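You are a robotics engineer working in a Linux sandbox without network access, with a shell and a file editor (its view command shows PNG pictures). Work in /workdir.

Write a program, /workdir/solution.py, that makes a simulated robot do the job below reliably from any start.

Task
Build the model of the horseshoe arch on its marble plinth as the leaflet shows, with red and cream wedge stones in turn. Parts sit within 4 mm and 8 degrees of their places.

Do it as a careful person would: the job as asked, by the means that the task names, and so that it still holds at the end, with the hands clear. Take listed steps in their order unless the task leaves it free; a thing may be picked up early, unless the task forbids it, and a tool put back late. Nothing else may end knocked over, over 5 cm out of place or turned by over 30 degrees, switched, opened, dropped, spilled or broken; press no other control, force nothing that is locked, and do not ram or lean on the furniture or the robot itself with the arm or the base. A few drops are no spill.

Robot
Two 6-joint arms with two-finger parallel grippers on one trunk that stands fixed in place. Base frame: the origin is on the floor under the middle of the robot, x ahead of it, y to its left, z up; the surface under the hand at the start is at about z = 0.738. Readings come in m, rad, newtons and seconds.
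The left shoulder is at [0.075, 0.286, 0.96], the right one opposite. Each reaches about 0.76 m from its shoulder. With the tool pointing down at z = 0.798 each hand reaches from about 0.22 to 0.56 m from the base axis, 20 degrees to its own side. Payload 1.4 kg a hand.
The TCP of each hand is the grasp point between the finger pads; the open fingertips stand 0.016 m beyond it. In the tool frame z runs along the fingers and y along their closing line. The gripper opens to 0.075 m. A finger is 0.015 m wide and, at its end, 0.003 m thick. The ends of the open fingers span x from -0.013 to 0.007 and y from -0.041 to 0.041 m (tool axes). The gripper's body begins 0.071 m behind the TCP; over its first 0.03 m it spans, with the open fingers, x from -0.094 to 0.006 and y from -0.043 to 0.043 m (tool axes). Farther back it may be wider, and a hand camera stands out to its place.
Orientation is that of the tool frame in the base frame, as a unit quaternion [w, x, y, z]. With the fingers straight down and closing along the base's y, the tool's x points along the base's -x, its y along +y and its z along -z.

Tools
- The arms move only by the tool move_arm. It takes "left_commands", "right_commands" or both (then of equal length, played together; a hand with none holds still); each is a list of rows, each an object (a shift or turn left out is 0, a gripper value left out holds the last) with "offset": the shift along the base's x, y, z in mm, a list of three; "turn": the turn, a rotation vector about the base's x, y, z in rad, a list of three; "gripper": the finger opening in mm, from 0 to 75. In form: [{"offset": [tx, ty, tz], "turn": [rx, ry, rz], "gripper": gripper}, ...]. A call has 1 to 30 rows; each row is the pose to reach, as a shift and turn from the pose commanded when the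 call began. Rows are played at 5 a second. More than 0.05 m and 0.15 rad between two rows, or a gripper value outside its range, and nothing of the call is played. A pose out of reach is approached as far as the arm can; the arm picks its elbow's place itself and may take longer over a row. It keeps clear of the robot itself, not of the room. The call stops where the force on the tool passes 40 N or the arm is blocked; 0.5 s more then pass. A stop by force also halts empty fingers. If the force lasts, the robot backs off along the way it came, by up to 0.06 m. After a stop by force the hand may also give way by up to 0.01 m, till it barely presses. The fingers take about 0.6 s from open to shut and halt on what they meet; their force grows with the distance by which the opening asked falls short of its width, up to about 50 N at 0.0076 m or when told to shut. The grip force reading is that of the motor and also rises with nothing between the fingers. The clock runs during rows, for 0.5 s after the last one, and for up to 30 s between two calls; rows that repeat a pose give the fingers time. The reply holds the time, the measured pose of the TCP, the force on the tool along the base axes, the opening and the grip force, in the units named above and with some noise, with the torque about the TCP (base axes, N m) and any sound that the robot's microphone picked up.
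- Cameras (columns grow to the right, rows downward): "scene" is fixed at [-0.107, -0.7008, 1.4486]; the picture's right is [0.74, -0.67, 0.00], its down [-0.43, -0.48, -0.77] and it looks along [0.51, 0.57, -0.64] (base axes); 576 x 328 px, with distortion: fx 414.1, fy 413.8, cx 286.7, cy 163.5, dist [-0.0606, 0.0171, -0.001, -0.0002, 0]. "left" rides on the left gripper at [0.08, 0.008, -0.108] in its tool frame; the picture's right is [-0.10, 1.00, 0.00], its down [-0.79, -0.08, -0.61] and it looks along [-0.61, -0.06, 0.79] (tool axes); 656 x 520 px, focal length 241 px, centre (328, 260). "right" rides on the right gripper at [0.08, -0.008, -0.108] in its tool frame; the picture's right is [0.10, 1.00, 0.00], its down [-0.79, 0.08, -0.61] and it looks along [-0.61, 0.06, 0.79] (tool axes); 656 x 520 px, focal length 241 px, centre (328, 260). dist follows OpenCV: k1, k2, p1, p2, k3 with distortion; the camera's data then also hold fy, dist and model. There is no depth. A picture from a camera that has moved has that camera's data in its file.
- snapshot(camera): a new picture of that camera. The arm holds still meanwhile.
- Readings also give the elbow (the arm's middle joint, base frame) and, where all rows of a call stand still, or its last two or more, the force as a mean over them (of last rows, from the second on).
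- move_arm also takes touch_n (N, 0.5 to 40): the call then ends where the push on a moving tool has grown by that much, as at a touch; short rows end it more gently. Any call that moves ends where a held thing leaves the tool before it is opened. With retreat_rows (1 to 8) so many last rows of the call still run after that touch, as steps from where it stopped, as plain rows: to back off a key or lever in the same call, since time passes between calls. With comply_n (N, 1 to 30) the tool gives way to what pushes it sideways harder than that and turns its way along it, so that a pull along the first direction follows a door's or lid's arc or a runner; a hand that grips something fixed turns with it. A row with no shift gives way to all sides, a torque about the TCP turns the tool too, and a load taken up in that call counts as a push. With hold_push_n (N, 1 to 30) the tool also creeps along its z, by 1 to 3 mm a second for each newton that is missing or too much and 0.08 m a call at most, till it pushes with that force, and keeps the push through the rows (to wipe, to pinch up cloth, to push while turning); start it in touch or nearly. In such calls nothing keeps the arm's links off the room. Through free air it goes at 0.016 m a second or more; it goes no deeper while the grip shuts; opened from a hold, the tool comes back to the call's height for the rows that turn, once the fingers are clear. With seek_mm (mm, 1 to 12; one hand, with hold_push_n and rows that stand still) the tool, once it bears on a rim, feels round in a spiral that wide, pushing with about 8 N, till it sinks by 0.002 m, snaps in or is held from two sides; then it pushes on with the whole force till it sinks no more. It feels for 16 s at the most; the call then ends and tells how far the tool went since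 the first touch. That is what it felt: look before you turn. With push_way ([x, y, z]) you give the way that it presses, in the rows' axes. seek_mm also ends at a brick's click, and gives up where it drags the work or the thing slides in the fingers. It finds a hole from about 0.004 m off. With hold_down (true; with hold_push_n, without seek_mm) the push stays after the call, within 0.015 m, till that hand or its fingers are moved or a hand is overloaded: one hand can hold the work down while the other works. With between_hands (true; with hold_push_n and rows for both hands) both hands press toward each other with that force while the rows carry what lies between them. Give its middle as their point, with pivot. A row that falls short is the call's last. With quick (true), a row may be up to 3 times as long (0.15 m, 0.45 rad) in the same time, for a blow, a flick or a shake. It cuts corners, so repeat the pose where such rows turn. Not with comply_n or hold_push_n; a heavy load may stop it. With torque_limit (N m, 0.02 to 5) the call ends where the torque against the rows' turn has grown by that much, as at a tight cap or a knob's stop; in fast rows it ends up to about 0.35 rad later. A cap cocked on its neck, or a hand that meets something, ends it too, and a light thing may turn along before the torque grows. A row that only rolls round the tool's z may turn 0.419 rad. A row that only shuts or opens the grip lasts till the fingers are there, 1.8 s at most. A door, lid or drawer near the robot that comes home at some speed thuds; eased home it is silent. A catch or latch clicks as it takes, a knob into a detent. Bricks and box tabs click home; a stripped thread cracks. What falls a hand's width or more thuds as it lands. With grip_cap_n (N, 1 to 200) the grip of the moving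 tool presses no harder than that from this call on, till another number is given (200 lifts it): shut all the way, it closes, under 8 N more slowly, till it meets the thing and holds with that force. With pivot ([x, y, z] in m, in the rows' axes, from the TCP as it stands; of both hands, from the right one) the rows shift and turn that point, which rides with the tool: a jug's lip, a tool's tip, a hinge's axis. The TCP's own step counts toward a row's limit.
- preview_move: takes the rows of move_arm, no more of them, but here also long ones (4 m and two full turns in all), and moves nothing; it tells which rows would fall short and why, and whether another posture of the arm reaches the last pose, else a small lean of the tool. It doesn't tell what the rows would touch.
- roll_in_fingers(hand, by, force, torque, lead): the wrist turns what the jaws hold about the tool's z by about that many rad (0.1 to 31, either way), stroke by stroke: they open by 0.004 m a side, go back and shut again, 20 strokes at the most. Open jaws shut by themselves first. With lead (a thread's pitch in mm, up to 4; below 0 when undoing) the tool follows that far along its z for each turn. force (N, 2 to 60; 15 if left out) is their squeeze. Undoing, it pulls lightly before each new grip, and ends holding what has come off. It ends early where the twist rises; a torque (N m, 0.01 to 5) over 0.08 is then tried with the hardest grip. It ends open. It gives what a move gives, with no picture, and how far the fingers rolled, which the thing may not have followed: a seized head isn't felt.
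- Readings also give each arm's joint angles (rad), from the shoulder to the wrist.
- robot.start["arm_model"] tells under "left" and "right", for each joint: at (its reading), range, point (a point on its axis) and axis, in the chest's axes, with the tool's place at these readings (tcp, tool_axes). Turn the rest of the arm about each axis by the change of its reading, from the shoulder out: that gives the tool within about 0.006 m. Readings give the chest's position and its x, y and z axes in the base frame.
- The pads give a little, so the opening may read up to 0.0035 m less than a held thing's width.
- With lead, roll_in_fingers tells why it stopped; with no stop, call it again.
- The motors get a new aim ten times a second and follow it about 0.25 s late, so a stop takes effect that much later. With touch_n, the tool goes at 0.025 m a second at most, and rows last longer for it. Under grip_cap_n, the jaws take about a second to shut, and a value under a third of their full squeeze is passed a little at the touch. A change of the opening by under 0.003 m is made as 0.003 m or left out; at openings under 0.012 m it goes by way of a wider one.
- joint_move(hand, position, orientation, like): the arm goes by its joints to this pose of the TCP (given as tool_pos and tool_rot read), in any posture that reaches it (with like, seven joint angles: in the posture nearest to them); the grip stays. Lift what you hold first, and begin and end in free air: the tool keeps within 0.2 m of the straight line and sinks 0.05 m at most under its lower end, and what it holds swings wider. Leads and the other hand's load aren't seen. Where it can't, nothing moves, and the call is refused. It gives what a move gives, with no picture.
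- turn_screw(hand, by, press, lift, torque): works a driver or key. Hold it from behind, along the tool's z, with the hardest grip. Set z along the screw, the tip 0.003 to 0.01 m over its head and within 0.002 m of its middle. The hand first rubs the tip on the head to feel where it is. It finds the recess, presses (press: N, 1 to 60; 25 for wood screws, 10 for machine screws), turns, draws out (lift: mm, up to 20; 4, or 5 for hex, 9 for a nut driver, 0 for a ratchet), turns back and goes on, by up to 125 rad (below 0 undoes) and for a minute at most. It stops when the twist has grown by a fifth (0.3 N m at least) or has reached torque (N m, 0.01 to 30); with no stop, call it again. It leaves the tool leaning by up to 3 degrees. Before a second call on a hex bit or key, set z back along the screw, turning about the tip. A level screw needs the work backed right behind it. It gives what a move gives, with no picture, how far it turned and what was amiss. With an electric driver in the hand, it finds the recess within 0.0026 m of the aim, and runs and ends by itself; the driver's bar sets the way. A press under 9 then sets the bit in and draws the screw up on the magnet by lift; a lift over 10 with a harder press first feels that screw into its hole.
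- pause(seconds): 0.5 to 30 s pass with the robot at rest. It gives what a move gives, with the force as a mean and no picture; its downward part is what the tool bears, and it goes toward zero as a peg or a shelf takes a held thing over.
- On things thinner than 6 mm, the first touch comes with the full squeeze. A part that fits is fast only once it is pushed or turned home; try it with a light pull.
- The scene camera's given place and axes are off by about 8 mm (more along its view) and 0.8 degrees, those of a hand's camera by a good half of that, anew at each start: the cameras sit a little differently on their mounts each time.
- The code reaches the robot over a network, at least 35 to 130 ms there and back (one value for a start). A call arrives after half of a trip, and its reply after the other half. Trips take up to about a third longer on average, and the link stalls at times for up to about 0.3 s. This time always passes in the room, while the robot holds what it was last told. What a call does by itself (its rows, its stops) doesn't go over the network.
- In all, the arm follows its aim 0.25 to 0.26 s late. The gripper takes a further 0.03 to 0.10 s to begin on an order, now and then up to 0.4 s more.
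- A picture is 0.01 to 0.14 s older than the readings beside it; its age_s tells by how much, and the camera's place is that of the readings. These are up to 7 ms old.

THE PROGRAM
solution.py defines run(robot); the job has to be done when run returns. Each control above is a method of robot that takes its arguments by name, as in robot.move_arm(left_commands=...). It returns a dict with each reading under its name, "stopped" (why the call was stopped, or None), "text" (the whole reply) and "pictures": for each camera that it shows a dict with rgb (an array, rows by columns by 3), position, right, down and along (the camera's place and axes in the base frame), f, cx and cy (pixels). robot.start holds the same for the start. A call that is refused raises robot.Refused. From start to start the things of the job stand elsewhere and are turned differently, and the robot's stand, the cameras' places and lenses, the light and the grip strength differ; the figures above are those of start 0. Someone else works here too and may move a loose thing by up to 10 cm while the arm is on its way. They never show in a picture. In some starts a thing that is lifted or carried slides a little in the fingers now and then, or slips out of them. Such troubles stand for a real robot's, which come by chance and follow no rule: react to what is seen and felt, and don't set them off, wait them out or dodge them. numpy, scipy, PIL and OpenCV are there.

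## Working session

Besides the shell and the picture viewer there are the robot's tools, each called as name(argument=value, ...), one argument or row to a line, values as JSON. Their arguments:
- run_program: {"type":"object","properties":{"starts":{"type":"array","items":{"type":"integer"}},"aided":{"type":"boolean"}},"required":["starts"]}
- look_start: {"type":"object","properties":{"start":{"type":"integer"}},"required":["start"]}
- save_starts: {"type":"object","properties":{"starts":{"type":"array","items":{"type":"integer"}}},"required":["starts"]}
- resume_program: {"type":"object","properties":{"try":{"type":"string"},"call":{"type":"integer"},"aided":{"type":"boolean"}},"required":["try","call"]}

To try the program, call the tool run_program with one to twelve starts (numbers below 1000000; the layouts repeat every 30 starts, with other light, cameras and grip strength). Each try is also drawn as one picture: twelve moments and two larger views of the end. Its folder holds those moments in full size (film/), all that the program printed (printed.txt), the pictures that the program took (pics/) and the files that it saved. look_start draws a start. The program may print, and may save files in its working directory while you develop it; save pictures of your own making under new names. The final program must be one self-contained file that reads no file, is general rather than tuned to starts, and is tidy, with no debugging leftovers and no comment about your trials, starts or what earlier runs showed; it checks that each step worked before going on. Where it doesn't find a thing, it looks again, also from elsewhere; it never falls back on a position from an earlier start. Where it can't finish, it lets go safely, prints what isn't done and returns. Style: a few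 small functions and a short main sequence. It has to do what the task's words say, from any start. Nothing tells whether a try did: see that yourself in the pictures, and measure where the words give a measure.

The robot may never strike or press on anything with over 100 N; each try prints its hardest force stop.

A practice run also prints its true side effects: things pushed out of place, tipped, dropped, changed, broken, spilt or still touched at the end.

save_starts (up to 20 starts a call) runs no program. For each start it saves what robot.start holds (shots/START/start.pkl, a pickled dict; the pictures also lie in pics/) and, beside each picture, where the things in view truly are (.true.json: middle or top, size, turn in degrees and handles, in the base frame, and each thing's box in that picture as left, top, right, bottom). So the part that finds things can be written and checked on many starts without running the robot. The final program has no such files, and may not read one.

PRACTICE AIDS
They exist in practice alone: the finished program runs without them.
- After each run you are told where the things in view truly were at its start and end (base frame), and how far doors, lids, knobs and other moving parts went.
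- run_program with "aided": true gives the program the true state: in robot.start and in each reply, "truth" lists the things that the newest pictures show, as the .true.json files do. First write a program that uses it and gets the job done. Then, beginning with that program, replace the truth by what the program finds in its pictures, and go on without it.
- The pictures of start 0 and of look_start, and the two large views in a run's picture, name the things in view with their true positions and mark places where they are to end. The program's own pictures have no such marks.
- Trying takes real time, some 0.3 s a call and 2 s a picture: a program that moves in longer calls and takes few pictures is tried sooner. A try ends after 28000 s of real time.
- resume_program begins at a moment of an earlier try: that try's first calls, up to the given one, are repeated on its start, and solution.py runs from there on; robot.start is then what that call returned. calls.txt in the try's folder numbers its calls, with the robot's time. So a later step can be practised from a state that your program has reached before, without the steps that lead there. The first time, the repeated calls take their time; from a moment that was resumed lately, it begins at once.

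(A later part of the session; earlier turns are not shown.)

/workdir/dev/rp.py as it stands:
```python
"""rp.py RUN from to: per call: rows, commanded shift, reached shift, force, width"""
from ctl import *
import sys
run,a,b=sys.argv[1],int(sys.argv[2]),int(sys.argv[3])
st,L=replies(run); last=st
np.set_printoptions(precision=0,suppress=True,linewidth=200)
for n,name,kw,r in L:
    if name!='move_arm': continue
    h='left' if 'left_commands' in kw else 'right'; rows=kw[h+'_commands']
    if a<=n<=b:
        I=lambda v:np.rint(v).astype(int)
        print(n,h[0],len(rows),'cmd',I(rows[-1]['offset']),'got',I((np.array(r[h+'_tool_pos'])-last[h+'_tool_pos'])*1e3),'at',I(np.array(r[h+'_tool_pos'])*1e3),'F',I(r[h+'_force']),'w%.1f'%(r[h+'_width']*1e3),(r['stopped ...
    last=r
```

```bash
cd /workdir/dev; sed -n 1,202p src/20_parts.py
```

```text
# ---------------------------------------------------------------- the kit

ROD_X, ROD_TOP, PLINTH_TOP = 72, 160, 22
ARCH_CENTRE, STONE_RADIUS = 27.5, 74.1  # above the tympanum's foot; of a wedge's middle
PINCH = np.array([-0.5, 0, 11]) * MM  # the point of the tool frame that is put on a part's grip
POINTING_DOWN = pose(turn=np.pi * Y)


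class Kind:
    """A kind of thing: its shape and colour, how it can lie and how it can be held.

    weight: in newtons
    likes:  turns that leave it looking the same
    downs:  its directions that can point down on the table, the usual one first
    steady: in how many of these it can be set down
    grips:  (point between the pads, closing direction, width, cost); those that cost
            2 or more only serve to bring it to a better place on the table
    """

    def __init__(self, name, shape, colour="pale", likes=spins(Z, 1), downs=(-Z,), steady=1, grips=(), weight=0):
        self.name, self.shape, self.colour, self.likes, self.weight = name, shape, colour, likes, weight
        self.round, self.steady = len(likes) > 2, steady
        self.clearness = {"teal": 0.75, "black": 0.9}.get(colour, 1)  # dark things show fewer edges
        self.rests = [self.resting(unit(np.array(down, float))) for down in downs]
        grasps = [(pose(np.multiply(point, MM), turn_onto(Y, closing)) @ lean @ POINTING_DOWN
                   @ flip @ pose(-PINCH), width * MM, cost)
                  for point, closing, width, cost in grips
                  for lean, flip in product(spins(Y, 60), spins(Z, 1 if len(likes) > 1 else 2))]
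        self.grasps, self.widths, self.costs = (np.array([g[i] for g in grasps]) for i in range(3))
        self.margins = np.ones(len(grasps))

    def offset(self, A, B):
        """The distance and the angle between two poses of it, as far as they can be told apart."""
        angle = (norm(turn_onto(A[:3, 2], B[:3, 2])) if self.round
                 else norm(step_to(A @ self.likes, B)[1], axis=1).min())
        return norm(apply(A, self.shape.middle) - apply(B, self.shape.middle)), angle

    def near(self, A, B, distance, angle):
        return np.all(np.less(self.offset(A, B), (distance, angle)))

    def held_by(self, grasp, width):
        """This kind with one more grasp: the one by which a hand holds it now, which needs less margin."""
        closing = np.abs(self.grasps[self.costs < 2, :3, 1] @ grasp[:3, 1]).max()
        kind = copy(self)
        kind.grasps, kind.widths = np.r_[self.grasps, [grasp]], np.r_[self.widths, width]
        kind.costs = np.r_[self.costs, 1.5 if self.round or closing > 0.985 else 3]
        kind.margins = np.r_[self.margins, 0.5]
        return kind

    def lies_flat(self, T):
        return any(((T @ self.likes)[:, 2, :3] @ rest[2, :3]).max() > 0.9999 for rest in self.rests)

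    def resting(self, down):
        """The pose in which it lies on the table over the origin with that direction down."""
        T = pose(turn=turn_onto(down, -Z))
        x, y, _ = apply(T, self.shape.middle)
        return moved(T, [-x, -y, TABLE - apply(T, self.shape.corners)[:, 2].min()])


def bore(height):
    rims = lathe([(3.3, 0), (3.3, height)], sides=16)
    return [line_on(np.r_[rim, rim[:1]], normal) for rim, normal in zip(rims, (-Z, Z))]


def turned_part(name, profile, width, heights, downs, steady, weight):
    grips = [((0, 0, z), Y, width, 0.1 * i) for i, z in enumerate(heights)]
    grips += [((share * width, 0, z), Y, width, cost)
              for share, z, cost in ((-0.13, heights[-1], 1), (0.26, 4, 3))]
    shape = Shape([lathe(profile)], bore(profile[-1][1]))
    return Kind(name, shape, likes=spins(Z, 24), downs=downs, steady=steady, grips=grips, weight=weight)


def springer():
    side = np.array([(23, 0), (23, 36), (-16.4, 36), (-16.9, 29), (-18.3, 22), (-20.7, 15),
                     (-24, 8), (-32, 8), (-32, 0)])
    pieces = [prism(side[i], -15, 15) for i in ([0, 1, 2, 4], [0, 4, 6], [0, 6, 7, 8])]
    grips = [((1, 0, 20), Y, 30, 0), ((2, 0, 28), Y, 30, 0.3), ((3, 0, 31), X, 40.5, 1.5),
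             ((-12, 0, 28), Y, 30, 2), ((18, 0, 28), Y, 30, 2)]
    return Kind("springer block", Shape([prism(side, -15, 15)], bore(36), pieces),
                downs=(-Z, X, Z, Y, -Y, (-28, 0, 15.6)), steady=5, grips=grips, weight=1.05)


def tympanum():
    def disc(radius):
        low = np.arcsin(ARCH_CENTRE / radius)
        a = np.linspace(-low, np.pi + low, 40)
        return np.c_[radius * np.cos(a), ARCH_CENTRE + radius * np.sin(a)]

    bodies = [prism(disc(61.4), -18.45, -15.9), prism(disc(55), -15.9, 15.9),
              prism(disc(61.4), 15.9, 18.45)]
    borders = [line_on(ring, face) for ring, face in zip(prism(disc(56.7), -18.45, 18.45), (-Y, Y))]
    grips = [((0, 0, 58), Y, 36.9, 0), ((0, 0, 70), Y, 36.9, 0.4), ((-20, 0, 68), Y, 36.9, 2)]
    return Kind("tympanum panel", Shape(bodies, borders), "teal", spins(Z, 2), (-Z, Y), grips=grips, weight=1.87)


def wedge(name, colour):
    side = [(-9.4, -19.45), (9.4, -19.45), (16.3, 19.45), (-16.3, 19.45)]
    grips = [((0, 0, 4), Y, 30, 0), ((0, 0, 9), Y, 30, 0.2), ((0, 0, 13), Y, 30, 0.8), ((0, 0, 13), X, 32, 3)]
    for s in (1, -1):
        grips += [((5 * s, 0, 11), Y, 30, 0.5), ((3.5 * s, 0, 14), Y, 30, 0.9), ((8 * s, 0, 14), Y, 30, 1),
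                  ((3 * s, 6, 0), Z, 38.9, 2), ((3 * s, 6, 0), -Z, 38.9, 2)]
    return Kind(name, Shape([prism(side, -15, 15)]), colour, spins(Z, 2),
                ((38.9, 0, -6.9), -Z, Y, Z), steady=4, grips=grips, weight=0.68)


FOOT = turned_part("column foot", [(19.6, 0), (19.6, 7.6), (14.5, 16)], 38.5, (7.5, 8.7, 9.8), (-Z, Z, X), 3, 0.46)
SHAFT = turned_part("column shaft", [(11.8, 0), (11.8, 70)], 24, (53, 60), (-Z, X), 2, 0.8)
CAPITAL = turned_part("column capital", [(13.8, 0), (20.75, 12.7), (20.75, 24)], 41, (15, 18),
                      (-Z, Z, X, (12.7, 0, -6.95)), 3, 0.65)
SPRINGER, TYMPANUM = springer(), tympanum()
RED, CREAM = wedge("red wedge stone", "red"), wedge("cream wedge stone", "pale")
STONES = (RED, CREAM)
STOCK = {TYMPANUM: 1, FOOT: 2, SHAFT: 2, CAPITAL: 2, SPRINGER: 2, RED: 5, CREAM: 4}
PLINTH = Kind("marble plinth", colour="black", likes=spins(Z, 2), shape=Shape(
    [box((-129.7, 129.7), (-49.3, 49.3), (0, 21))]  # the bevel makes it look lower than it is
    + [lathe([(3, 21), (3, ROD_TOP - 4), (1, ROD_TOP)], x, 16) for x in (ROD_X, -ROD_X)]))
ROD = Kind("rod", PLINTH.shape, likes=spins(Z, 24),
           grips=[((0, 0, z), Y, 16, z / 40) for z in (35, 45, 55, 65, 75, 88)])
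OUTER_FACE = Kind("outer face of a stone", RED.shape, likes=spins(Z, 2), grips=[((0, 0, 26), Y, 0, 0)])
BESIDE = Kind("floor beside a part", RED.shape, likes=spins(Z, 24), grips=[((0, 0, 11), Y, 0, 0)])
LEAFLET = Kind("leaflet", Shape(
    [], [line_on(np.array([(-97, -210.4, 5), (-97, 210.4, 5), (53.7, 210.4, 265.6),
                           (53.7, -210.4, 265.6), (-97, -210.4, 5)]) * MM, (-0.75 ** 0.5, 0, 0.5))],
    [prism([(-97, 0), (-97, 5), (53.7, 265.6), (97, 0)], -210.4, 210.4)], spacing=8 * MM))


class Seat:
    """A part's place in the plinth's frame, and the ways to bring it there.

    ways:   the part's shifts from the seat on arrival, while aiming and at release, and a cost
    doubts: how far it may shift and turn along its own axes once it is let go, and if it is knocked
    slack:  how far short of the release it may stop and still end up in its place
    low:    whether it is a stone's seat that can be reached by a level push
    """

    def __init__(self, kind, place, turn, ways, doubts, slack, low=False):
        self.kind, self.local = kind, pose(np.multiply(place, MM), turn)
        self.ways = [(np.array(shifts) * MM, cost) for shifts, cost in ways]
        self.doubts, self.slack, self.low = np.array(doubts), slack * MM, low

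    def rests_on(self, other):
        (x, _, z), (other_x, _, other_z) = self.local[:3, 3], other.local[:3, 3]
        return z > other_z and x * other_x >= 0


def rod_seat(kind, side, z):
    above = (ROD_TOP + 5 - z) * Z
    gaps = (2, 20, 35, 48, 60) if kind is FOOT else (1,)  # the rod may bar the palm
    ways = [([above + 12 * Z, above, gap * Z], 0.03 * gap) for gap in gaps]
    doubts = np.multiply([(0.2, 0.2, 0.3, 3, 3, 20), (0.3, 0.3, 2, 5, 5, 200), (0.3, 0.3, 8, 5, 5, 700)],
                         (1, 1, 1, 1, 1, not kind.round))
    return Seat(kind, (side * ROD_X, 0, z), (side < 0) * np.pi * Z, ways, doubts, 4 if kind.round else 2.5)


def stone_seat(kind, lean, centre):
    out = np.array([np.sin(lean), 0, np.cos(lean)])
    up = np.sign(lean) * np.cross(out, Y)
    steep, level = abs(lean) < 0.5, abs(lean) > 1.2
    gap, slack = (3, 2) if steep else (-1, 2.3) if level else (0.3, 1.3)  # a steep stone slides home by itself
    last = [11 * out + 3 * up, gap * out + 0.8 * up]
    ways = [([14 * out + rise * Z, *last], cost) for rise, cost in ((30 if steep else 16, 0), (8, 1))]
    doubts = [(0.7, 0.5, 1.5, 25, 8, 5), (2, 1, 6, 150, 20, 10), (2, 7, 8, 350, 20, 20)]
    return Seat(kind, centre * Z + STONE_RADIUS * out, lean * Y, ways, doubts, slack, abs(lean) > 0.9)


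def building_steps():
    """The seats in the leaflet's order; those of one step may be filled in any order."""
    steps, z = [], PLINTH_TOP
    for kind, height in ((FOOT, 16), (SHAFT, 70), (CAPITAL, 24), (SPRINGER, 8)):
        steps.append([rod_seat(kind, side, z) for side in (1, -1)])
        z += height
    doubts = [(0.6, 0.6, 0.4, 4, 4, 12), (1.5, 2.5, 1.5, 12, 12, 35)]
    steps.append([Seat(TYMPANUM, z * Z, 0 * Z, [([44 * Z, 33 * Z, 0 * Z], 0)], doubts, 2.5)])
    for i, kind in enumerate((RED, CREAM, RED, CREAM, RED)):
        steps.append([stone_seat(kind, np.radians(lean), z + ARCH_CENTRE)
                      for lean in sorted({80 - 20 * i, 20 * i - 80}, reverse=True)])
    return steps


# ---------------------------------------------------------------- the robot's build

SIDES = {"left": 1, "right": -1}
LOWEST = np.array([-2.583, -1.535, 0.35, -1.535, 0.035, -2.059])
HIGHEST = np.array([3.019, 2.059, 3.054, 1.535, 3.106, 2.059])
SHOULDER, UPPER_ARM, FOREARM, CROOK, WRIST = 0.02, 0.264, 0.25224, 0.24018, 0.074
TCP = np.array([0.044, 0, 0.1663])
WEIGHTS = [(1, (0, 0, 0.13), -13.7 * Z), (2, (-0.05, 0, 0.12), -9.3 * Z), (3, (-0.03, 0, 0.06), -4.4 * Z),
           (4, (0, 0, 0.035), -3.9 * Z), (5, (0, 0, 0.08), -5.9 * Z)]  # link, where its weight acts, and N
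GIVE = np.array([0, 0.55, 0.55, 6, 6, 0]) * 1e-3  # rad per N m that the motors do not see
STIFFNESS = np.array([80, 80, 80, 10, 10, 10])  # N m per rad that a motor trails its command
OPEN = 75 * MM
FINGER_SIDE = np.array([(5.5, 16, 3.5), (-6, 16, 3.5), (-18, 3, 4), (-35, -15, 6), (-51, -28, 8),
                        (-95, -51, 10), (-95, -70, 20), (5.5, -70, 26), (5.5, -46, 25)])  # x, z, thick
FINGERS = {s: Shape([prism(FINGER_SIDE[:, :2], 0, s * FINGER_SIDE[:, 2])], spacing=0.02)
           for s in (1, -1)}
PALM = Shape([box((-94, 12), (-65, 65), (-200, -66))], spacing=0.02)
FINGER_OUTLINE = np.array([(4, 59.8, -42.1), (4, 46.1, -9.4), (5, 40.6, 16.5), (5, 37.8, 15.6),
                           (-6, 37.9, 16.5), (-18, 38, 3.7), (-48, 40.4, -26.5)]) * MM
OPEN_HAND = Kind("open hand", Shape(
    [], [line_on(FINGER_OUTLINE * (1, s, 1), X) for s in (1, -1)], PALM.pieces[:1], 2 * MM))
```

```bash
cd /workdir/dev; export OMP_NUM_THREADS=1; cat t30.py; cat st.py; grep -n "shove\|SETBACK" ../runs/072_start335/log.txt | cut -c1-150; python rp.py 072_start327 121 138; python rp.py 072_start335 165 237 | cut -c1-100; ls ../runs/072_start327/state
```

```text
from st import *
for a in sys.argv[1:]:
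  run,n=(a.split(':')+[None])[:2]; b=state(run,n and int(n)); w=b.world
  for part in w.loose():
    r=min(norm(a.socket[:2,3]-part.middle()[:2]) for a in b.arms)
    if r>0.7:
        t=time.time(); st,sh=plan_shove(w,b.arms,part)
        if st: arm,g,_=st.hold(st.costs.min(2).argmin())
        print(run,part.kind.name,(part.middle()*1e3).round(),'r %.3f'%r,st and (st.kind.name[:8],'%.1f'%st.costs.min(),sh*1e3,(st.pose[:3,3]-part.middle())*1e3,'pitch %.0f'%np.degrees(np.arcsin(-g[2,2])),np.degrees(arm.joints_for(st.pose@g))),'%.0fs'%(time.time()-t))
"""load a checkpoint: from st import *; b=state(run,n)"""
from ctl import *
import sol,hooks,glob,json,time
G=vars(sol)
def state(run,n=None):
    if n is None: n=max(int(f.split('/')[-1][:-4]) for f in glob.glob(f'/workdir/runs/{run}/state/*.pkl'))
    b=hooks.load(G,f'/workdir/runs/{run}/state/{n}.pkl')
    for a in b.arms: a.__dict__.setdefault('failures',[])
    return b
def pictures(run):
    st,L=replies(run); out={}; w={h:st[h+'_width'] for h in SIDES}
    files=[f for f in sorted(glob.glob(f'/workdir/runs/{run}/pics/*.png'),key=lambda f:int(f.split('/')[-1].split('_')[0])) if not f.split('/')[-1].startswith('000')]
    files=files[-sum(l[1]=='snapshot' for l in L):]
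    for n,name,kw,r in L:
        if name=='snapshot':
            h=kw['camera']; out[len(out)+1]=(h,r['pictures'][h],files[len(out)],w[h])
        else: w={h:r[h+'_width'] for h in SIDES}
    return out
def see(b,P,i,out=None):
    h,p,f,w=P[i]; p=dict(p,rgb=cv2.imread(f)[...,::-1]); arm=b.arms[h=='right']; arm.width=w
    v=b.world.observe(arm,p)
    if out: cv2.imwrite('/workdir/tmp/m.png',hooks.overlay(G,b.world,v,p['rgb']))
    return v
def calls(run):
    """call number of each picture"""
    return {i+1:l[0] for i,l in enumerate(l for l in replies(run)[1] if l[1]=='snapshot')}
def checkpoints(run): return sorted(int(f.split('/')[-1][:-4]) for f in glob.glob(f'/workdir/runs/{run}/state/*.pkl'))
np.set_printoptions(precision=1,suppress=True,linewidth=200)
def show(st,ch):
    for i,c in enumerate(ch):
        for s in (st[i].again,st[i+1]):
            arm,g,w=s.hold(c); T=s.pose@g
            print('   ',arm.hand[0],(s.pose[:3,3]*1e3).round(),'down',-s.pose[2,:3],'gap %.1f'%(s.shifts[-1,2]*1e3),'tilt %.0f'%np.degrees(np.arccos(-T[2,2])),'w%.0f'%(w*1e3),'grip',apply(g,PINCH)*1e3,'cost %.1f'%s.costs.min(2).ravel()[c])
def loose(w):
    for p in w.loose(): print('  ',p.kind.name,(p.middle()*1e3).round(),'down',-p.pose()[2,:3],p.confirmed())
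95: 174   382   58   shove foot[ 775. -146.] 
99: 183   406   64    !! SETBACK the column foot had to be shoved
100: 183   406   64  PRINT Setback: the column foot had to be shoved
109: 187   416   71   shove capital[ 805. -313.] 
111: 190   433   80    !! SETBACK the hand does not get to its place
117: 190   433   83   shove capital[ 805. -313.] 
121: 201   463   87    !! SETBACK the column capital had to be shoved
122: 201   463   87  PRINT Setback: the column capital had to be shoved
131: 205   475   95   shove foot[ 775. -145.] 
135: 214   502  103    !! SETBACK the column foot had to be shoved
136: 214   502  103  PRINT Setback: the column foot had to be shoved
145: 218   511  110   shove foot[ 775. -145.] 
149: 236   550  117    !! SETBACK the column foot had to be shoved
150: 236   550  117  PRINT Setback: the column foot had to be shoved
387: 495  1068  185   !! SETBACK the model does not show where it was
396: 501  1089  188   !! SETBACK the model does not show where it was
667: 799  1719  291   !! SETBACK the red wedge stone is not where it was
122 r 18 cmd [-290 -471   68] got [-289 -468   68] at [ 220 -514 1044] F [ 2  0 -1] w0.0  
123 l 22 cmd [ 597 -105 -211] got [ 594 -104 -205] at [777 394 836] F [1 0 1] w0.0  
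125 l 20 cmd [ -1   1 -39] got [ -2  -1 -45] at [776 393 792] F [-4  0  0] w0.0  
127 l 6 cmd [-21   0 -42] got [ -5   1 -10] at [770 394 781] F [-8 -1  2] w0.0  
128 l 8 cmd [-8 -9  1] got [-8 -5  0] at [762 389 781] F [7 1 0] w0.0  
129 l 6 cmd [-8 -9  1] got [-7 -5  0] at [755 384 781] F [10  3  0] w0.0  
130 l 6 cmd [-7 -9 -2] got [-5 -7  0] at [750 376 781] F [-2  0  1] w0.0  
131 l 4 cmd [-7 -9 -2] got [-8 -8  0] at [742 368 781] F [13  2 -2] w0.0  
132 l 6 cmd [-8 -9  0] got [ -6 -10   0] at [736 358 781] F [7 1 1] w0.0  
133 l 6 cmd [-8 -9  0] got [-8 -7  0] at [728 351 781] F [11  1 -2] w0.0  
134 l 4 cmd [-3 -4 -1] got [-3 -4 -1] at [725 347 780] F [5 1 3] w0.0  
135 l 6 cmd [22 13 46] got [0 0 8] at [725 347 788] F [11  0 -4] w0.0  
136 l 2 cmd [ 0 -2 -2] got [ 0 -1 -1] at [725 346 787] F [ 2  0 -1] w0.0  
137 l 7 cmd [ 0  0 40] got [ 1 -1 41] at [726 345 828] F [-4  0  1] w0.0  
138 l 15 cmd [-170  -30  130] got [-170  -29  127] at [556 316 956] F [3 2 1] w0.0  
165 r 4 cmd [ 1 -2  2] got [ 0 -1  0] at [494 -82 795] F [0 1 0] w5.9  
166 r 6 cmd [-11  -5   0] got [-2 -1  1] at [492 -83 796] F [2 3 0] w6.0  
167 r 4 cmd [-11  -3  -3] got [-3 -1  0] at [490 -84 796] F [7 3 0] w5.9  
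168 r 4 cmd [-11  -3  -3] got [-8 -3 -1] at [481 -87 795] F [7 2 0] w5.9  
169 r 4 cmd [-6 -2 -1] got [-3 -2  0] at [479 -88 795] F [8 3 0] w5.9  
170 r 4 cmd [-3 -1 -1] got [-3 -1 -1] at [476 -89 794] F [-2  1  1] w5.9  
171 r 6 cmd [25  5  8] got [2 0 0] at [478 -89 795] F [-2  2 -1] w5.9  
172 r 1 cmd [0 0 0] got [-2 -1  0] at [476 -90 795] F [ 1  0 -1] w29.8  
173 r 20 cmd [ -1   1 143] got [ -1   0 142] at [475 -90 936] F [3 0 0] w29.8  
175 r 15 cmd [ 294  -91 -109] got [ 294  -87 -100] at [ 769 -177  836] F [-2 -1  2] w0.0  
177 r 20 cmd [  0   0 -41] got [  1  -4 -45] at [ 769 -181  791] F [-2 -1  1] w0.0  
179 r 6 cmd [-18  -6 -39] got [ -9  -4 -21] at [ 760 -185  770] F [-8 -1  5] w0.0  
180 r 6 cmd [-9  8  0] got [-6  4  2] at [ 754 -181  772] F [16  1 -4] w0.0  
181 r 6 cmd [12 -5 41] got [-3 -1 12] at [ 751 -183  783] F [-1  0  0] w0.0  
182 r 2 cmd [ 0  2 -2] got [0 1 0] at [ 751 -182  783] F [-11  -1   2] w0.0  
183 r 7 cmd [ 0  0 40] got [ 2  0 43] at [ 753 -181  826] F [ 1  1 -1] w0.0  
184 r 13 cmd [-171  -13  143] got [-169  -14  144] at [ 584 -195  971] F [11  2  3] w0.0  
186 r 6 cmd [-77 132  10] got [-78 133  14] at [506 -62 985] F [-2 -2  0] w0.0  
188 r 15 cmd [ 298 -287 -140] got [ 299 -285 -139] at [ 805 -348  846] F [-15   2   2] w0.0  
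190 r 7 cmd [  3 -11  44] got [  1 -13  32] at [ 806 -361  878] F [ 1  1 -2] w0.0  
191 r 28 cmd [-20  21 -45] got [-18  24 -28] at [ 788 -337  850] F [-2  0  2] w0.0  
193 r 20 cmd [ -4   9 -43] got [ -6   8 -50] at [ 782 -329  800] F [-1  0  0] w0.0  
195 r 6 cmd [-22   0 -43] got [-3 -2 -7] at [ 779 -330  793] F [7 0 1] w0.0  
196 r 8 cmd [-11   5   1] got [-11   2   1] at [ 769 -328  794] F [13 -1 -1] w0.0  
197 r 6 cmd [-12   4   2] got [-14   5  -2] at [ 755 -323  791] F [ 8 -1  2] w0.0  
198 r 6 cmd [-12   4   3] got [-16   3  -6] at [ 739 -320  785] F [4 0 2] w0.0  
199 r 6 cmd [12 -5 38] got [-2  2  8] at [ 737 -318  794] F [11 -1 -5] w0.0  
200 r 2 cmd [ 0  2 -2] got [-1 -1 -1] at [ 736 -319  793] F [-2  0  0] w0.0  
201 r 7 cmd [ 0  0 40] got [ 1  0 40] at [ 736 -318  833] F [ 2  0 -1] w0.0  
202 r 16 cmd [-144    2  132] got [-143    0  133] at [ 594 -319  966] F [-10   1  -4] w0.0  
204 r 7 cmd [-43 143  16] got [-44 144  22] at [ 549 -175  987] F [0 0 1] w0.0  
206 r 17 cmd [ 220   -8 -156] got [ 222   -4 -150] at [ 771 -178  837] F [0 1 1] w0.0  
208 r 20 cmd [  1  -1 -40] got [  0  -4 -46] at [ 771 -182  791] F [-3 -1  0] w0.0  
210 r 6 cmd [-17  -6 -38] got [ -9  -3 -22] at [ 762 -186  770] F [3 0 1] w0.0  
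211 r 6 cmd [-9  8  0] got [-5  5  0] at [ 756 -181  770] F [5 0 0] w0.0  
212 r 6 cmd [12 -4 40] got [-1 -2 15] at [ 755 -183  785] F [-8  0  1] w0.0  
213 r 2 cmd [ 0  2 -2] got [1 2 1] at [ 756 -181  786] F [ 4  0 -2] w0.0  
214 r 7 cmd [ 0  0 40] got [ 0  0 39] at [ 756 -182  825] F [2 0 0] w0.0  
215 r 15 cmd [-172  -12  144] got [-172  -15  146] at [ 584 -196  971] F [-11  -2  -4] w0.0  
217 r 6 cmd [-78 133   9] got [-77 135  14] at [507 -62 985] F [-8 -9 -4] w0.0  
219 r 17 cmd [ 265 -112 -148] got [ 264 -111 -147] at [ 771 -172  839] F [-12  -2   3] w0.0  
221 r 20 cmd [  0   0 -40] got [  0  -1 -46] at [ 771 -173  793] F [-6  0  0] w0.0  
223 r 6 cmd [-18  -5 -39] got [-3 -2 -8] at [ 768 -175  785] F [-5 -1  4] w0.0  
224 r 6 cmd [-9  8  0] got [-6  3  2] at [ 762 -173  787] F [ 9  3 -1] w0.0  
225 r 4 cmd [-8 10 -2] got [-5  6 -1] at [ 756 -167  786] F [ 4 -1  2] w0.0  
226 r 4 cmd [-8 10 -2] got [-6  9  1] at [ 750 -158  786] F [13  3 -1] w0.0  
227 r 4 cmd [-8  9  0] got [-8  8  0] at [ 742 -150  786] F [10  1  0] w0.0  
228 r 4 cmd [-8  9  0] got [-10   9   0] at [ 732 -140  786] F [5 0 1] w0.0  
229 r 4 cmd [-9  8  1] got [-9  8  0] at [ 724 -132  786] F [11  1  0] w0.0  
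230 r 4 cmd [-8  8  0] got [-8  9 -1] at [ 716 -124  786] F [4 0 1] w0.0  
231 r 4 cmd [-8  8  0] got [-8  9  1] at [ 708 -115  786] F [8 1 0] w0.0  
232 r 4 cmd [-8  8  0] got [-8  8  0] at [ 700 -106  786] F [ 2 -1  3] w0.0  
233 r 4 cmd [-8  8  0] got [-9 11  0] at [691 -95 786] F [-2 -2  4] w0.0  
234 r 6 cmd [21 -6 42] got [-1 -1  6] at [690 -97 792] F [ 9  3 -4] w0.0  
235 r 2 cmd [-1  2 -2] got [ 0  0 -1] at [690 -97 791] F [-3 -2  1] w0.0  
236 r 7 cmd [ 0  0 40] got [ 1  0 38] at [691 -97 829] F [-4 -2  2] w0.0  
237 r 15 cmd [-121  -72  130] got [-121  -70  131] at [ 570 -168  960] F [2 0 0] w0.0  
0.pkl
115.pkl
137.pkl
150.pkl
164.pkl
182.pkl
196.pkl
214.pkl
231.pkl
248.pkl
269.pkl
278.pkl
296.pkl
304.pkl
326.pkl
334.pkl
354.pkl
363.pkl
378.pkl
```

```bash
cd /workdir/dev; sed -n 1,287p src/50_planning.py
```

```text
# ---------------------------------------------------------------- planning

GAPE = 14 * MM  # how much wider than a part the fingers open
HOVER = 0.04
TRANSFER_COST = 3
NEAR_HOME = 0.043  # how far the plinth may be moved and still count as standing where it stood
TRUNK = np.concatenate([skin(box(*extent).reshape(-1, 3), 0.012) for extent in (  # beam, post and shoulders
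    ((60, 166), (-432, 432), (780, 877)), ((60, 95), (-25, 25), (877, 1300)),
    ((40, 100), (250, 350), (877, 1025)), ((40, 100), (-350, -250), (877, 1025)))])
HAND_BALLS = np.array([(x, y, -83, 12) for x in (-83, -64, -44, -24, -5) for y in (-40, -20, 0, 20, 40)]
                      + [(x, 0, -73, 3) for x in range(-92, 5, 5)]
                      + [(-44, 0, z, 34) for z in (-115, -145, -175)]
                      + [(x, 0, -124, 12) for x in (0, 20, 40, 60)]
                      + [(86, y, -117, 19) for y in (-20, 0, 20)]) * MM
HAND_CORNERS = np.r_[HAND_BALLS[[0, 4, 20, 24, -3, -1]], grid((5.5, -6), (15, -15), [16], [0]) * MM,
                     grid([-95], (15, -15), [-51], [2]) * MM]
SIGHT = np.linspace((0.08, 0, -0.108), PINCH, 30)[4:-4]  # the line from the camera to the fingertips


def finger_balls(width, opening):
    """Points (x, y, z, radius) on the fingers in all places from one opening to the other."""
    corners = np.roll(FINGER_SIDE, 1, 0)[:7] * MM
    line = np.concatenate([np.linspace(a, b, int(norm(b - a) / (4 * MM)) + 1, endpoint=False)
                           for a, b in zip(corners, corners[1:])])
    x, z, thick = line[(line[:, 1] > -0.016) | (np.arange(len(line)) % 2 == 0)].T
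    layers = np.linspace(width / 2 + 0 * thick, opening / 2 + thick, 3)
    return np.concatenate([np.c_[x, s * y, z, 2 * MM * (z < -0.016)] for y in layers for s in (1, -1)])


def arm_balls(links):
    """Centres and radii of balls round the forearm and the wrist."""
    places = {2: [(-0.03, 0, 0), (-0.06, 0, 0.06), (-0.06, 0, 0.11), (-0.06, 0, 0.16), (-0.06, 0, 0.2)],
              3: [(0, 0, 0), (-0.04, 0, 0.035), (-0.062, 0, WRIST)]}
    centres = np.concatenate([apply(links[:, i], points) for i, points in places.items()], 1)
    return centres, np.full(centres.shape[1], 0.044)


def leeway(q):
    return np.minimum(q - LOWEST, HIGHEST - q).min(-1)


def surface(things):
    return np.concatenate([TRUNK] + [apply(thing.pose(), thing.kind.shape.skin) for thing in things])


def arm_surface(arm):
    links = arm.links_now()
    centres = np.r_[arm_balls(links[None])[0][0], apply(links[-1], HAND_BALLS[:, :3]), links[:, :3, 3]]
    return (centres[:, None] + 0.05 * unit(RANDOM.normal(size=(60, 3)))).reshape(-1, 3)


class Room:
    """What an arm must not touch: the table, and surfaces given as points."""

    def __init__(self, *surfaces):
        self.tree = cKDTree(np.concatenate(surfaces), leafsize=32)

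    def clearance(self, links, balls, enough):
        """For each posture, the gap between the room and the arm with these balls on its tool.

        Where the tool is the only link given, only the hand is checked.
        """
        gap = np.full(len(links), float(enough))
        hand = [HAND_BALLS[-10:], HAND_BALLS[25:-10], HAND_BALLS[:25], balls[::5], balls]
        for group in [None] * (links.shape[1] > 1) + hand:
            for some in np.array_split(np.flatnonzero(gap > 0), len(gap) // 500 + 1):
                centres, radii = arm_balls(links[some]) if group is None else (
                    apply(links[some, -1], group[:, :3]), group[:, 3])
                distance = self.tree.query(centres, eps=0.03, distance_upper_bound=enough + radii.max())[0]
                height = (centres[..., 2] - TABLE) * np.where(radii > 0, 1, 2.2)  # fingertips may go lower
                gap[some] = np.minimum(gap[some], (np.minimum(distance, height) - radii).min(1))
        return gap.clip(min=0)

    def blinds(self, tools):
        """For each tool pose, whether the room keeps the camera from seeing the fingertips."""
        return np.isfinite(self.tree.query(apply(tools, SIGHT), distance_upper_bound=3 * MM)[0]).any(1)


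def route(arm, room, start, goal, balls):
    """Joint postures from start to goal, by way of a raised posture near each, or None."""
    def lifted(q):
        T = arm.links(q)[-1]
        inward = unit((arm.socket - T)[:3, 3] * (1, 1, 0))
        shifts = grid([0.03, 0.07, 0.12, 0.18, 0.25, 0.32], [0, 0.12]) @ [Z, inward]
        return [q, *arm.joints_for(moved(T, shifts)).clip(LOWEST + 0.08, HIGHEST - 0.08)]

    def leg(a, b):
        ends = link_poses(arm.side, np.array([a, b]))
        length = norm(ends[0, -1, :3, 3] - ends[1, -1, :3, 3]) + 0.1 * norm(b - a)
        gap = room.clearance(arm.links(np.linspace(a, b, int(length / 0.012) + 2)), balls, 0.035)
        floor = np.clip(min(gap[0] if a is start else 1, gap[-1] if b is goal else 1) - 1.5 * MM, None, 8 * MM)
        return length * (1 + 25 * np.mean((1 - gap / 0.035) ** 2)) if gap.min() > floor else np.inf

    best = (np.inf, None)
    firsts, lasts = [(leg(start, a), a) for a in lifted(start)], [(leg(b, goal), b) for b in lifted(goal)]
    for (up, a), (down, b) in sorted(product(firsts, lasts), key=lambda pair: pair[0][0] + pair[1][0]):
        if up + down + 0.2 * norm(b - a) < best[0]:
            best = min(best, (up + leg(a, b) + down, [start, a, b, goal]), key=lambda way: way[0])
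    return best[1]


class Station:
    """A pose at which a part is taken or left, with the cost of each arm and grasp there.

    The shifts lead in from free air.  The owner is the part that is taken, or the seat.  A wide
    station is turned against its part, which the fingers turn square as they shut from wide open.
    """

    def __init__(self, kind, T, arms, room, shifts=(HOVER * Z, 0 * Z), cost=0, owner=None, wide=False):
        self.kind, self.pose, self.arms, self.room = kind, T, arms, room
        self.shifts, self.owner, self.wide, self.checked = np.array(shifts), owner, wide, False
        self.again = self  # the station at which the part is taken after it was left here
        tools = T @ kind.likes @ kind.grasps[:, None]
        usable = tools[..., 2, 2] < -0.2
        if isinstance(owner, Seat):
            usable = (tools[..., 2, 2] < 0.3) & (kind.costs[:, None] < 2)
        usable &= (tools[..., 2, :3] @ HAND_CORNERS[:, :3].T - HAND_CORNERS[:, 3]).min(2) + tools[..., 2, 3] > (
            TABLE + MM - self.shifts[:, 2].min())
        self.costs = np.full((len(arms), *usable.shape), np.inf, np.float32)
        for costs, arm in zip(self.costs, arms):
            q = arm.joints_for(self.path(tools[usable]))
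            free, needed = leeway(q).min(0), 0.04 * kind.margins[usable.nonzero()[0]]
            costs[usable] = np.where(free > needed, 2 * np.exp(-free.clip(0) / 0.1), np.inf)
            costs[usable] += (0.7 / q[..., 2].min(0)) ** 4  # a stretched arm is unsteady
            failures = sum(np.exp(-(((tools - failed) * (3, 3, 3, 30)) ** 2).sum((2, 3))) for failed in arm.failures)
            costs += failures * (1 + failures)
        tilt = np.arccos(-tools[..., 2, 2].clip(-1, 1))
        self.costs += cost + TRANSFER_COST / 2 + kind.costs[:, None] + 0.4 * tilt ** 2
        if isinstance(owner, Thing) and not owner.parent:  # rather than try on, the part is shoved
            self.costs[self.costs > 20] = np.inf

    def path(self, tools):
        return tools + (pose(self.shifts) - np.eye(4))[:, None]

    def check(self):
        """Adds what it costs to come near other things."""
        for (costs, arm), width in product(zip(self.costs, self.arms), set(self.kind.widths)):
            grasp, like = np.nonzero(np.isfinite(costs) & (self.kind.widths == width)[:, None])
            if len(grasp) and not self.checked:
                tools = self.path(self.pose @ self.kind.likes[like] @ self.kind.grasps[grasp])
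                q = solve_joints(arm.side, inv(arm.base.pose()) @ tools)
                links = arm.base.pose() @ link_poses(arm.side, q.reshape(-1, 6))
                balls = finger_balls(OPEN, OPEN) if self.wide else finger_balls(width, width + GAPE * bool(width))
                gap = self.room.clearance(links, balls, 12 * MM).reshape(q.shape[:2]).min(0)
                spare = gap / MM - 1.3 - 1.2 * self.kind.margins[grasp]
                costs[grasp, like] += np.where(spare > 0, 2.5 * (1 - gap / (12 * MM)) ** 3 + np.exp(-spare), np.inf)
                if isinstance(self.owner, Seat) and not self.kind.round:
                    costs[grasp, like] += 1.5 * self.room.blinds(links[-len(grasp):, -1])
        self.checked = True
        return self

    def hold(self, choice):
        """The arm, the tool's pose in the part's frame, and the width, for a choice of grasp."""
        arm, grasp = np.unravel_index(choice, self.costs.shape[:2])
        like = self.kind.likes[self.costs[arm, grasp].argmin()]
        return self.arms[arm], like @ self.kind.grasps[grasp], self.kind.widths[grasp]

    def blame(self, choice):
        """Makes later plans avoid this choice of grasp here."""
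        arm, grasp, _ = self.hold(choice)
        arm.failures.append(self.pose @ grasp)


def cheapest_chain(layers):
    """The cheapest way through one station of each layer, as cost, stations and grasps."""
    def leave_and_take(station):
        return station.costs.min(2).ravel(), station.again.costs.min(2).ravel()

    if not all(layers):
        return np.inf, [], []
    tables = {id(layer): np.array([leave_and_take(station) for station in layer]) for layer in layers}
    while True:
        total, trail = np.zeros(len(layers[0])), []
        for before, after in zip(layers, layers[1:]):
            taken = total[:, None] + tables[id(before)][:, 1]
            left = taken.min(0) + tables[id(after)][:, 0]
            total = left.min(1)
            trail.append((taken.argmin(0), left.argmin(1)))
        if np.isinf(total.min()):
            return np.inf, [], []
        picks, choices = [total.argmin()], []
        for origin, choice in reversed(trail):
            choices.insert(0, choice[picks[0]])
            picks.insert(0, origin[choices[0]])
        if all(layer[i].checked for layer, i in zip(layers, picks)):
            return total.min(), [layer[i] for layer, i in zip(layers, picks)], choices
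        for layer, i in zip(layers, picks):
            if not layer[i].checked:
                layer[i].check().again.check()
                tables[id(layer)][i] = leave_and_take(layer[i])


def floor_space(world):
    """A function that tells how much free table there is round points, where the things were laid out."""
    taken = cKDTree(np.concatenate([surface(world.standing()), *world.reserved])[::3, :2])
    return lambda points: np.minimum(taken.query(points[:, :2])[0], world.inside(points) + 0.045)


def free_spots(world, space):
    """Roomy places on the table that do not lie behind the plinth."""
    cells = world.cells[::3, ::3].reshape(-1, 3) * (1, 1, 0)
    x, y, _ = (cells - world.plinth.middle()).T
    room, spots = space(cells) * (x < np.abs(y) - 0.18), []
    while len(spots) < 20 and room.max() > 0.04:
        spots.append(cells[room.argmax()])
        room[norm(cells - spots[-1], axis=1) < 0.06] = 0
    return spots


def stops_for(world, arms, kind, rests, tips=(), gap=0.5 * MM):
    """Stations at which a part can be let go on the table: in these resting poses, or tipped from the first."""
    room, space, stops = Room(surface(world.standing())), floor_space(world), []
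    ways = [(rest, rest) for rest in rests]
    ways += [(kind.resting(-(pose(turn=tip * Y) @ rests[0])[2, :3]), rests[0]) for tip in tips]
    for (rank, spot), (i, (left, rest)) in product(enumerate(free_spots(world, space)), enumerate(ways)):
        cost = min(i, 1) + 0.02 * rank + np.exp((np.min(world.ground, 0)[0] - spot[0]) / 0.04)
        for T in pose(spot) @ spins(Z, 1 if kind.round and abs(left[2, 2]) > 0.99 else 12):
            if space(apply(T @ left, kind.shape.skin[::5])).min() > 0.014:
                stops.append(Station(kind, T @ left, arms, room, (HOVER * Z, gap * Z), cost))
                if gap > MM or left is not rest:
                    stops[-1].again = Station(kind, T @ rest, arms, room, cost=cost)
    return stops


def sources_for(arms, part, others, T):
    """Stations at which a part can be taken from pose T among these surfaces: square on, or else askew."""
    middle, stations = apply(T, part.kind.shape.middle), []
    askew = [turn for turn in span(0.6, 0.15) if turn and not part.kind.round]
    for turns, leans, bearable in (([0], [0], 4.5), (askew, [0], 8), ([0], (-1, 1), 8), (askew, (-1, 1), 0)):
        room = turns and Room(others, *[apply(T, part.kind.shape.skin)] * any(turns))
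        stations += [Station(part.kind, pose(middle, 0.035 * lean * Y) @ pose(turn=turn * Z) @ pose(-middle) @ T,
                             arms, room, cost=abs(lean) + bool(turn) + 6 * abs(turn), owner=part, wide=bool(turn))
                     for turn, lean in product(turns, leans)]
        if any(station.check().costs.min() < bearable for station in stations):
            break
    return stations


def source_in_hand(arms, part):
    """The station of a part that a hand holds already."""
    kind = part.kind.held_by(inv(part.relative()), part.parent.width)
    station = Station(kind, part.pose(), arms, None, owner=part)
    station.costs[:], station.checked = np.inf, True
    station.costs[arms.index(part.parent), -1] = 0
    return station


def plan_transfer(world, arms, parts, seats):
    """The stations and grasps by which one of the parts gets to a seat, or with no seats aside."""
    sources, axes = [], world.plinth.pose()[:3, :3].T
    for part in parts:
        others = surface(world.standing(part))
        if part.parent in arms:
            sources.append(source_in_hand(arms, part))
        elif part.parent:
            sources += [Station(part.kind, part.pose(), arms, Room(others), (shifts - shifts[-1]) @ axes, owner=part)
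                        for shifts, _ in part.seat.ways[:1]]
        else:
            sources += sources_for(arms, part, others, part.pose())
    kind, room = sources[0].kind, Room(surface(t for t in world.standing() if not t.parent or t not in parts))
    goals = [Station(kind, world.plinth.pose() @ seat.local, arms, room, shifts @ axes, cost, seat)
             for seat in seats for shifts, cost in seat.ways]
    best = cheapest_chain([sources, goals])
    usual = kind.rests[:2 if parts[0].kind in STONES else 1]
    tips = () if kind.round or parts[0].kind is TYMPANUM else (0.25, -0.25)
    for ways in ((usual,), (kind.rests[:kind.steady] if world.upset else usual, tips), (usual, (), 4 * MM)):
        stops = []
        for count in (1, 2, 3) if any(np.isfinite(source.costs.min()) for source in sources) else ():
            if best[0] > (count + 1.5) * TRANSFER_COST:
                stops = stops or stops_for(world, arms, kind, *ways)
                layers = [sources] + [stops] * count + [goals] * bool(seats)
                best = min(best, cheapest_chain(layers), key=lambda plan: plan[0])
        if best[1]:
            break
    return best[1:]


def has_toppled(part):
    """Whether it is the panel and lies on a face, where the fingers cannot span it."""
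    return part.kind is TYMPANUM and not part.parent and abs(part.pose()[2, 1]) > 0.7


def raised(T):
    """The pose in which the panel stands once it is swung up from pose T onto its foot."""
    return facing(np.r_[T[:2, 3], TABLE], -T[:3, 2]) @ pose(18.45 * MM * X, np.pi / 2 * Z)
```

```bash
cd /workdir/dev; export OMP_NUM_THREADS=1; cat t33.py; cat ed.py; python t33.py 2>&1 | tail -20; grep -n "shove\|raise_panel" ../runs/070_start314/log.txt | cut -c1-120; ls ../runs/070_start314/state
```

```text
from st import *
b=state('057_start314',409); w=b.world
def lying(x,y,a): 
    T=TYMPANUM.rests[1]; return pose((x,y,0),(np.radians(a)-np.arctan2(-T[1,2],-T[0,2]))*Z)@T
if __name__=='__main__':
  p=Thing(w.belief,TYMPANUM,lying(.699,.275,-152),0); w.parts.append(p)
  t=time.time(); st,sh=plan_shove(w,b.arms,p); print(st.kind.name,st.costs.min(),(st.pose[:3,3]-p.middle())*1e3,sh*1e3,time.time()-t)
import glob
def F(n): return glob.glob(f'/workdir/dev/src/{n}_*.py')[0] if isinstance(n,int) else n
def sub(p,a,b):
    p=F(p); s=open(p).read(); assert s.count(a)==1,(p,a,s.count(a)); open(p,'w').write(s.replace(a,b))
def between(p,a,b,new):
    p=F(p); s=open(p).read(); assert s.count(a)==1,(a,s.count(a)); i=s.index(a); j=s.index(b,i+1) if b else len(s); open(p,'w').write(s[:i]+new+s[j:])
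edge of a part's top 6.010159 [53.1 22.  21.4] [-99.8 -41.3   0. ] 37.48646640777588
13: 415   884    6   raise_panel tympanum[699. 275.] 
19: 415   884    7   shove tympanum[699. 275.] 
23: 433   952   50    !! SETBACK the tympanum panel had to be shoved
24: 433   952   50  PRINT Setback: the tympanum panel had to be shoved
37: 439   966   55   raise_panel tympanum[604. 244.] 
43: 439   966   56   shove tympanum[604. 244.] 
47: 456  1028   88    !! SETBACK the tympanum panel had to be shoved
48: 456  1028   88  PRINT Setback: the tympanum panel had to be shoved
61: 462  1038   91   raise_panel tympanum[644. 299.] 
67: 462  1038   91   shove tympanum[644. 299.] 
71: 476  1087  117    !! SETBACK the tympanum panel had to be shoved
72: 476  1087  117  PRINT Setback: the tympanum panel had to be shoved
85: 482  1100  124   raise_panel tympanum[646. 341.] 
104: 503  1144  133   raise_panel tympanum[647. 316.] 
122: 522  1183  141   raise_panel tympanum[648. 301.] 
409.pkl
433.pkl
456.pkl
476.pkl
497.pkl
516.pkl
535.pkl
549.pkl
565.pkl
```

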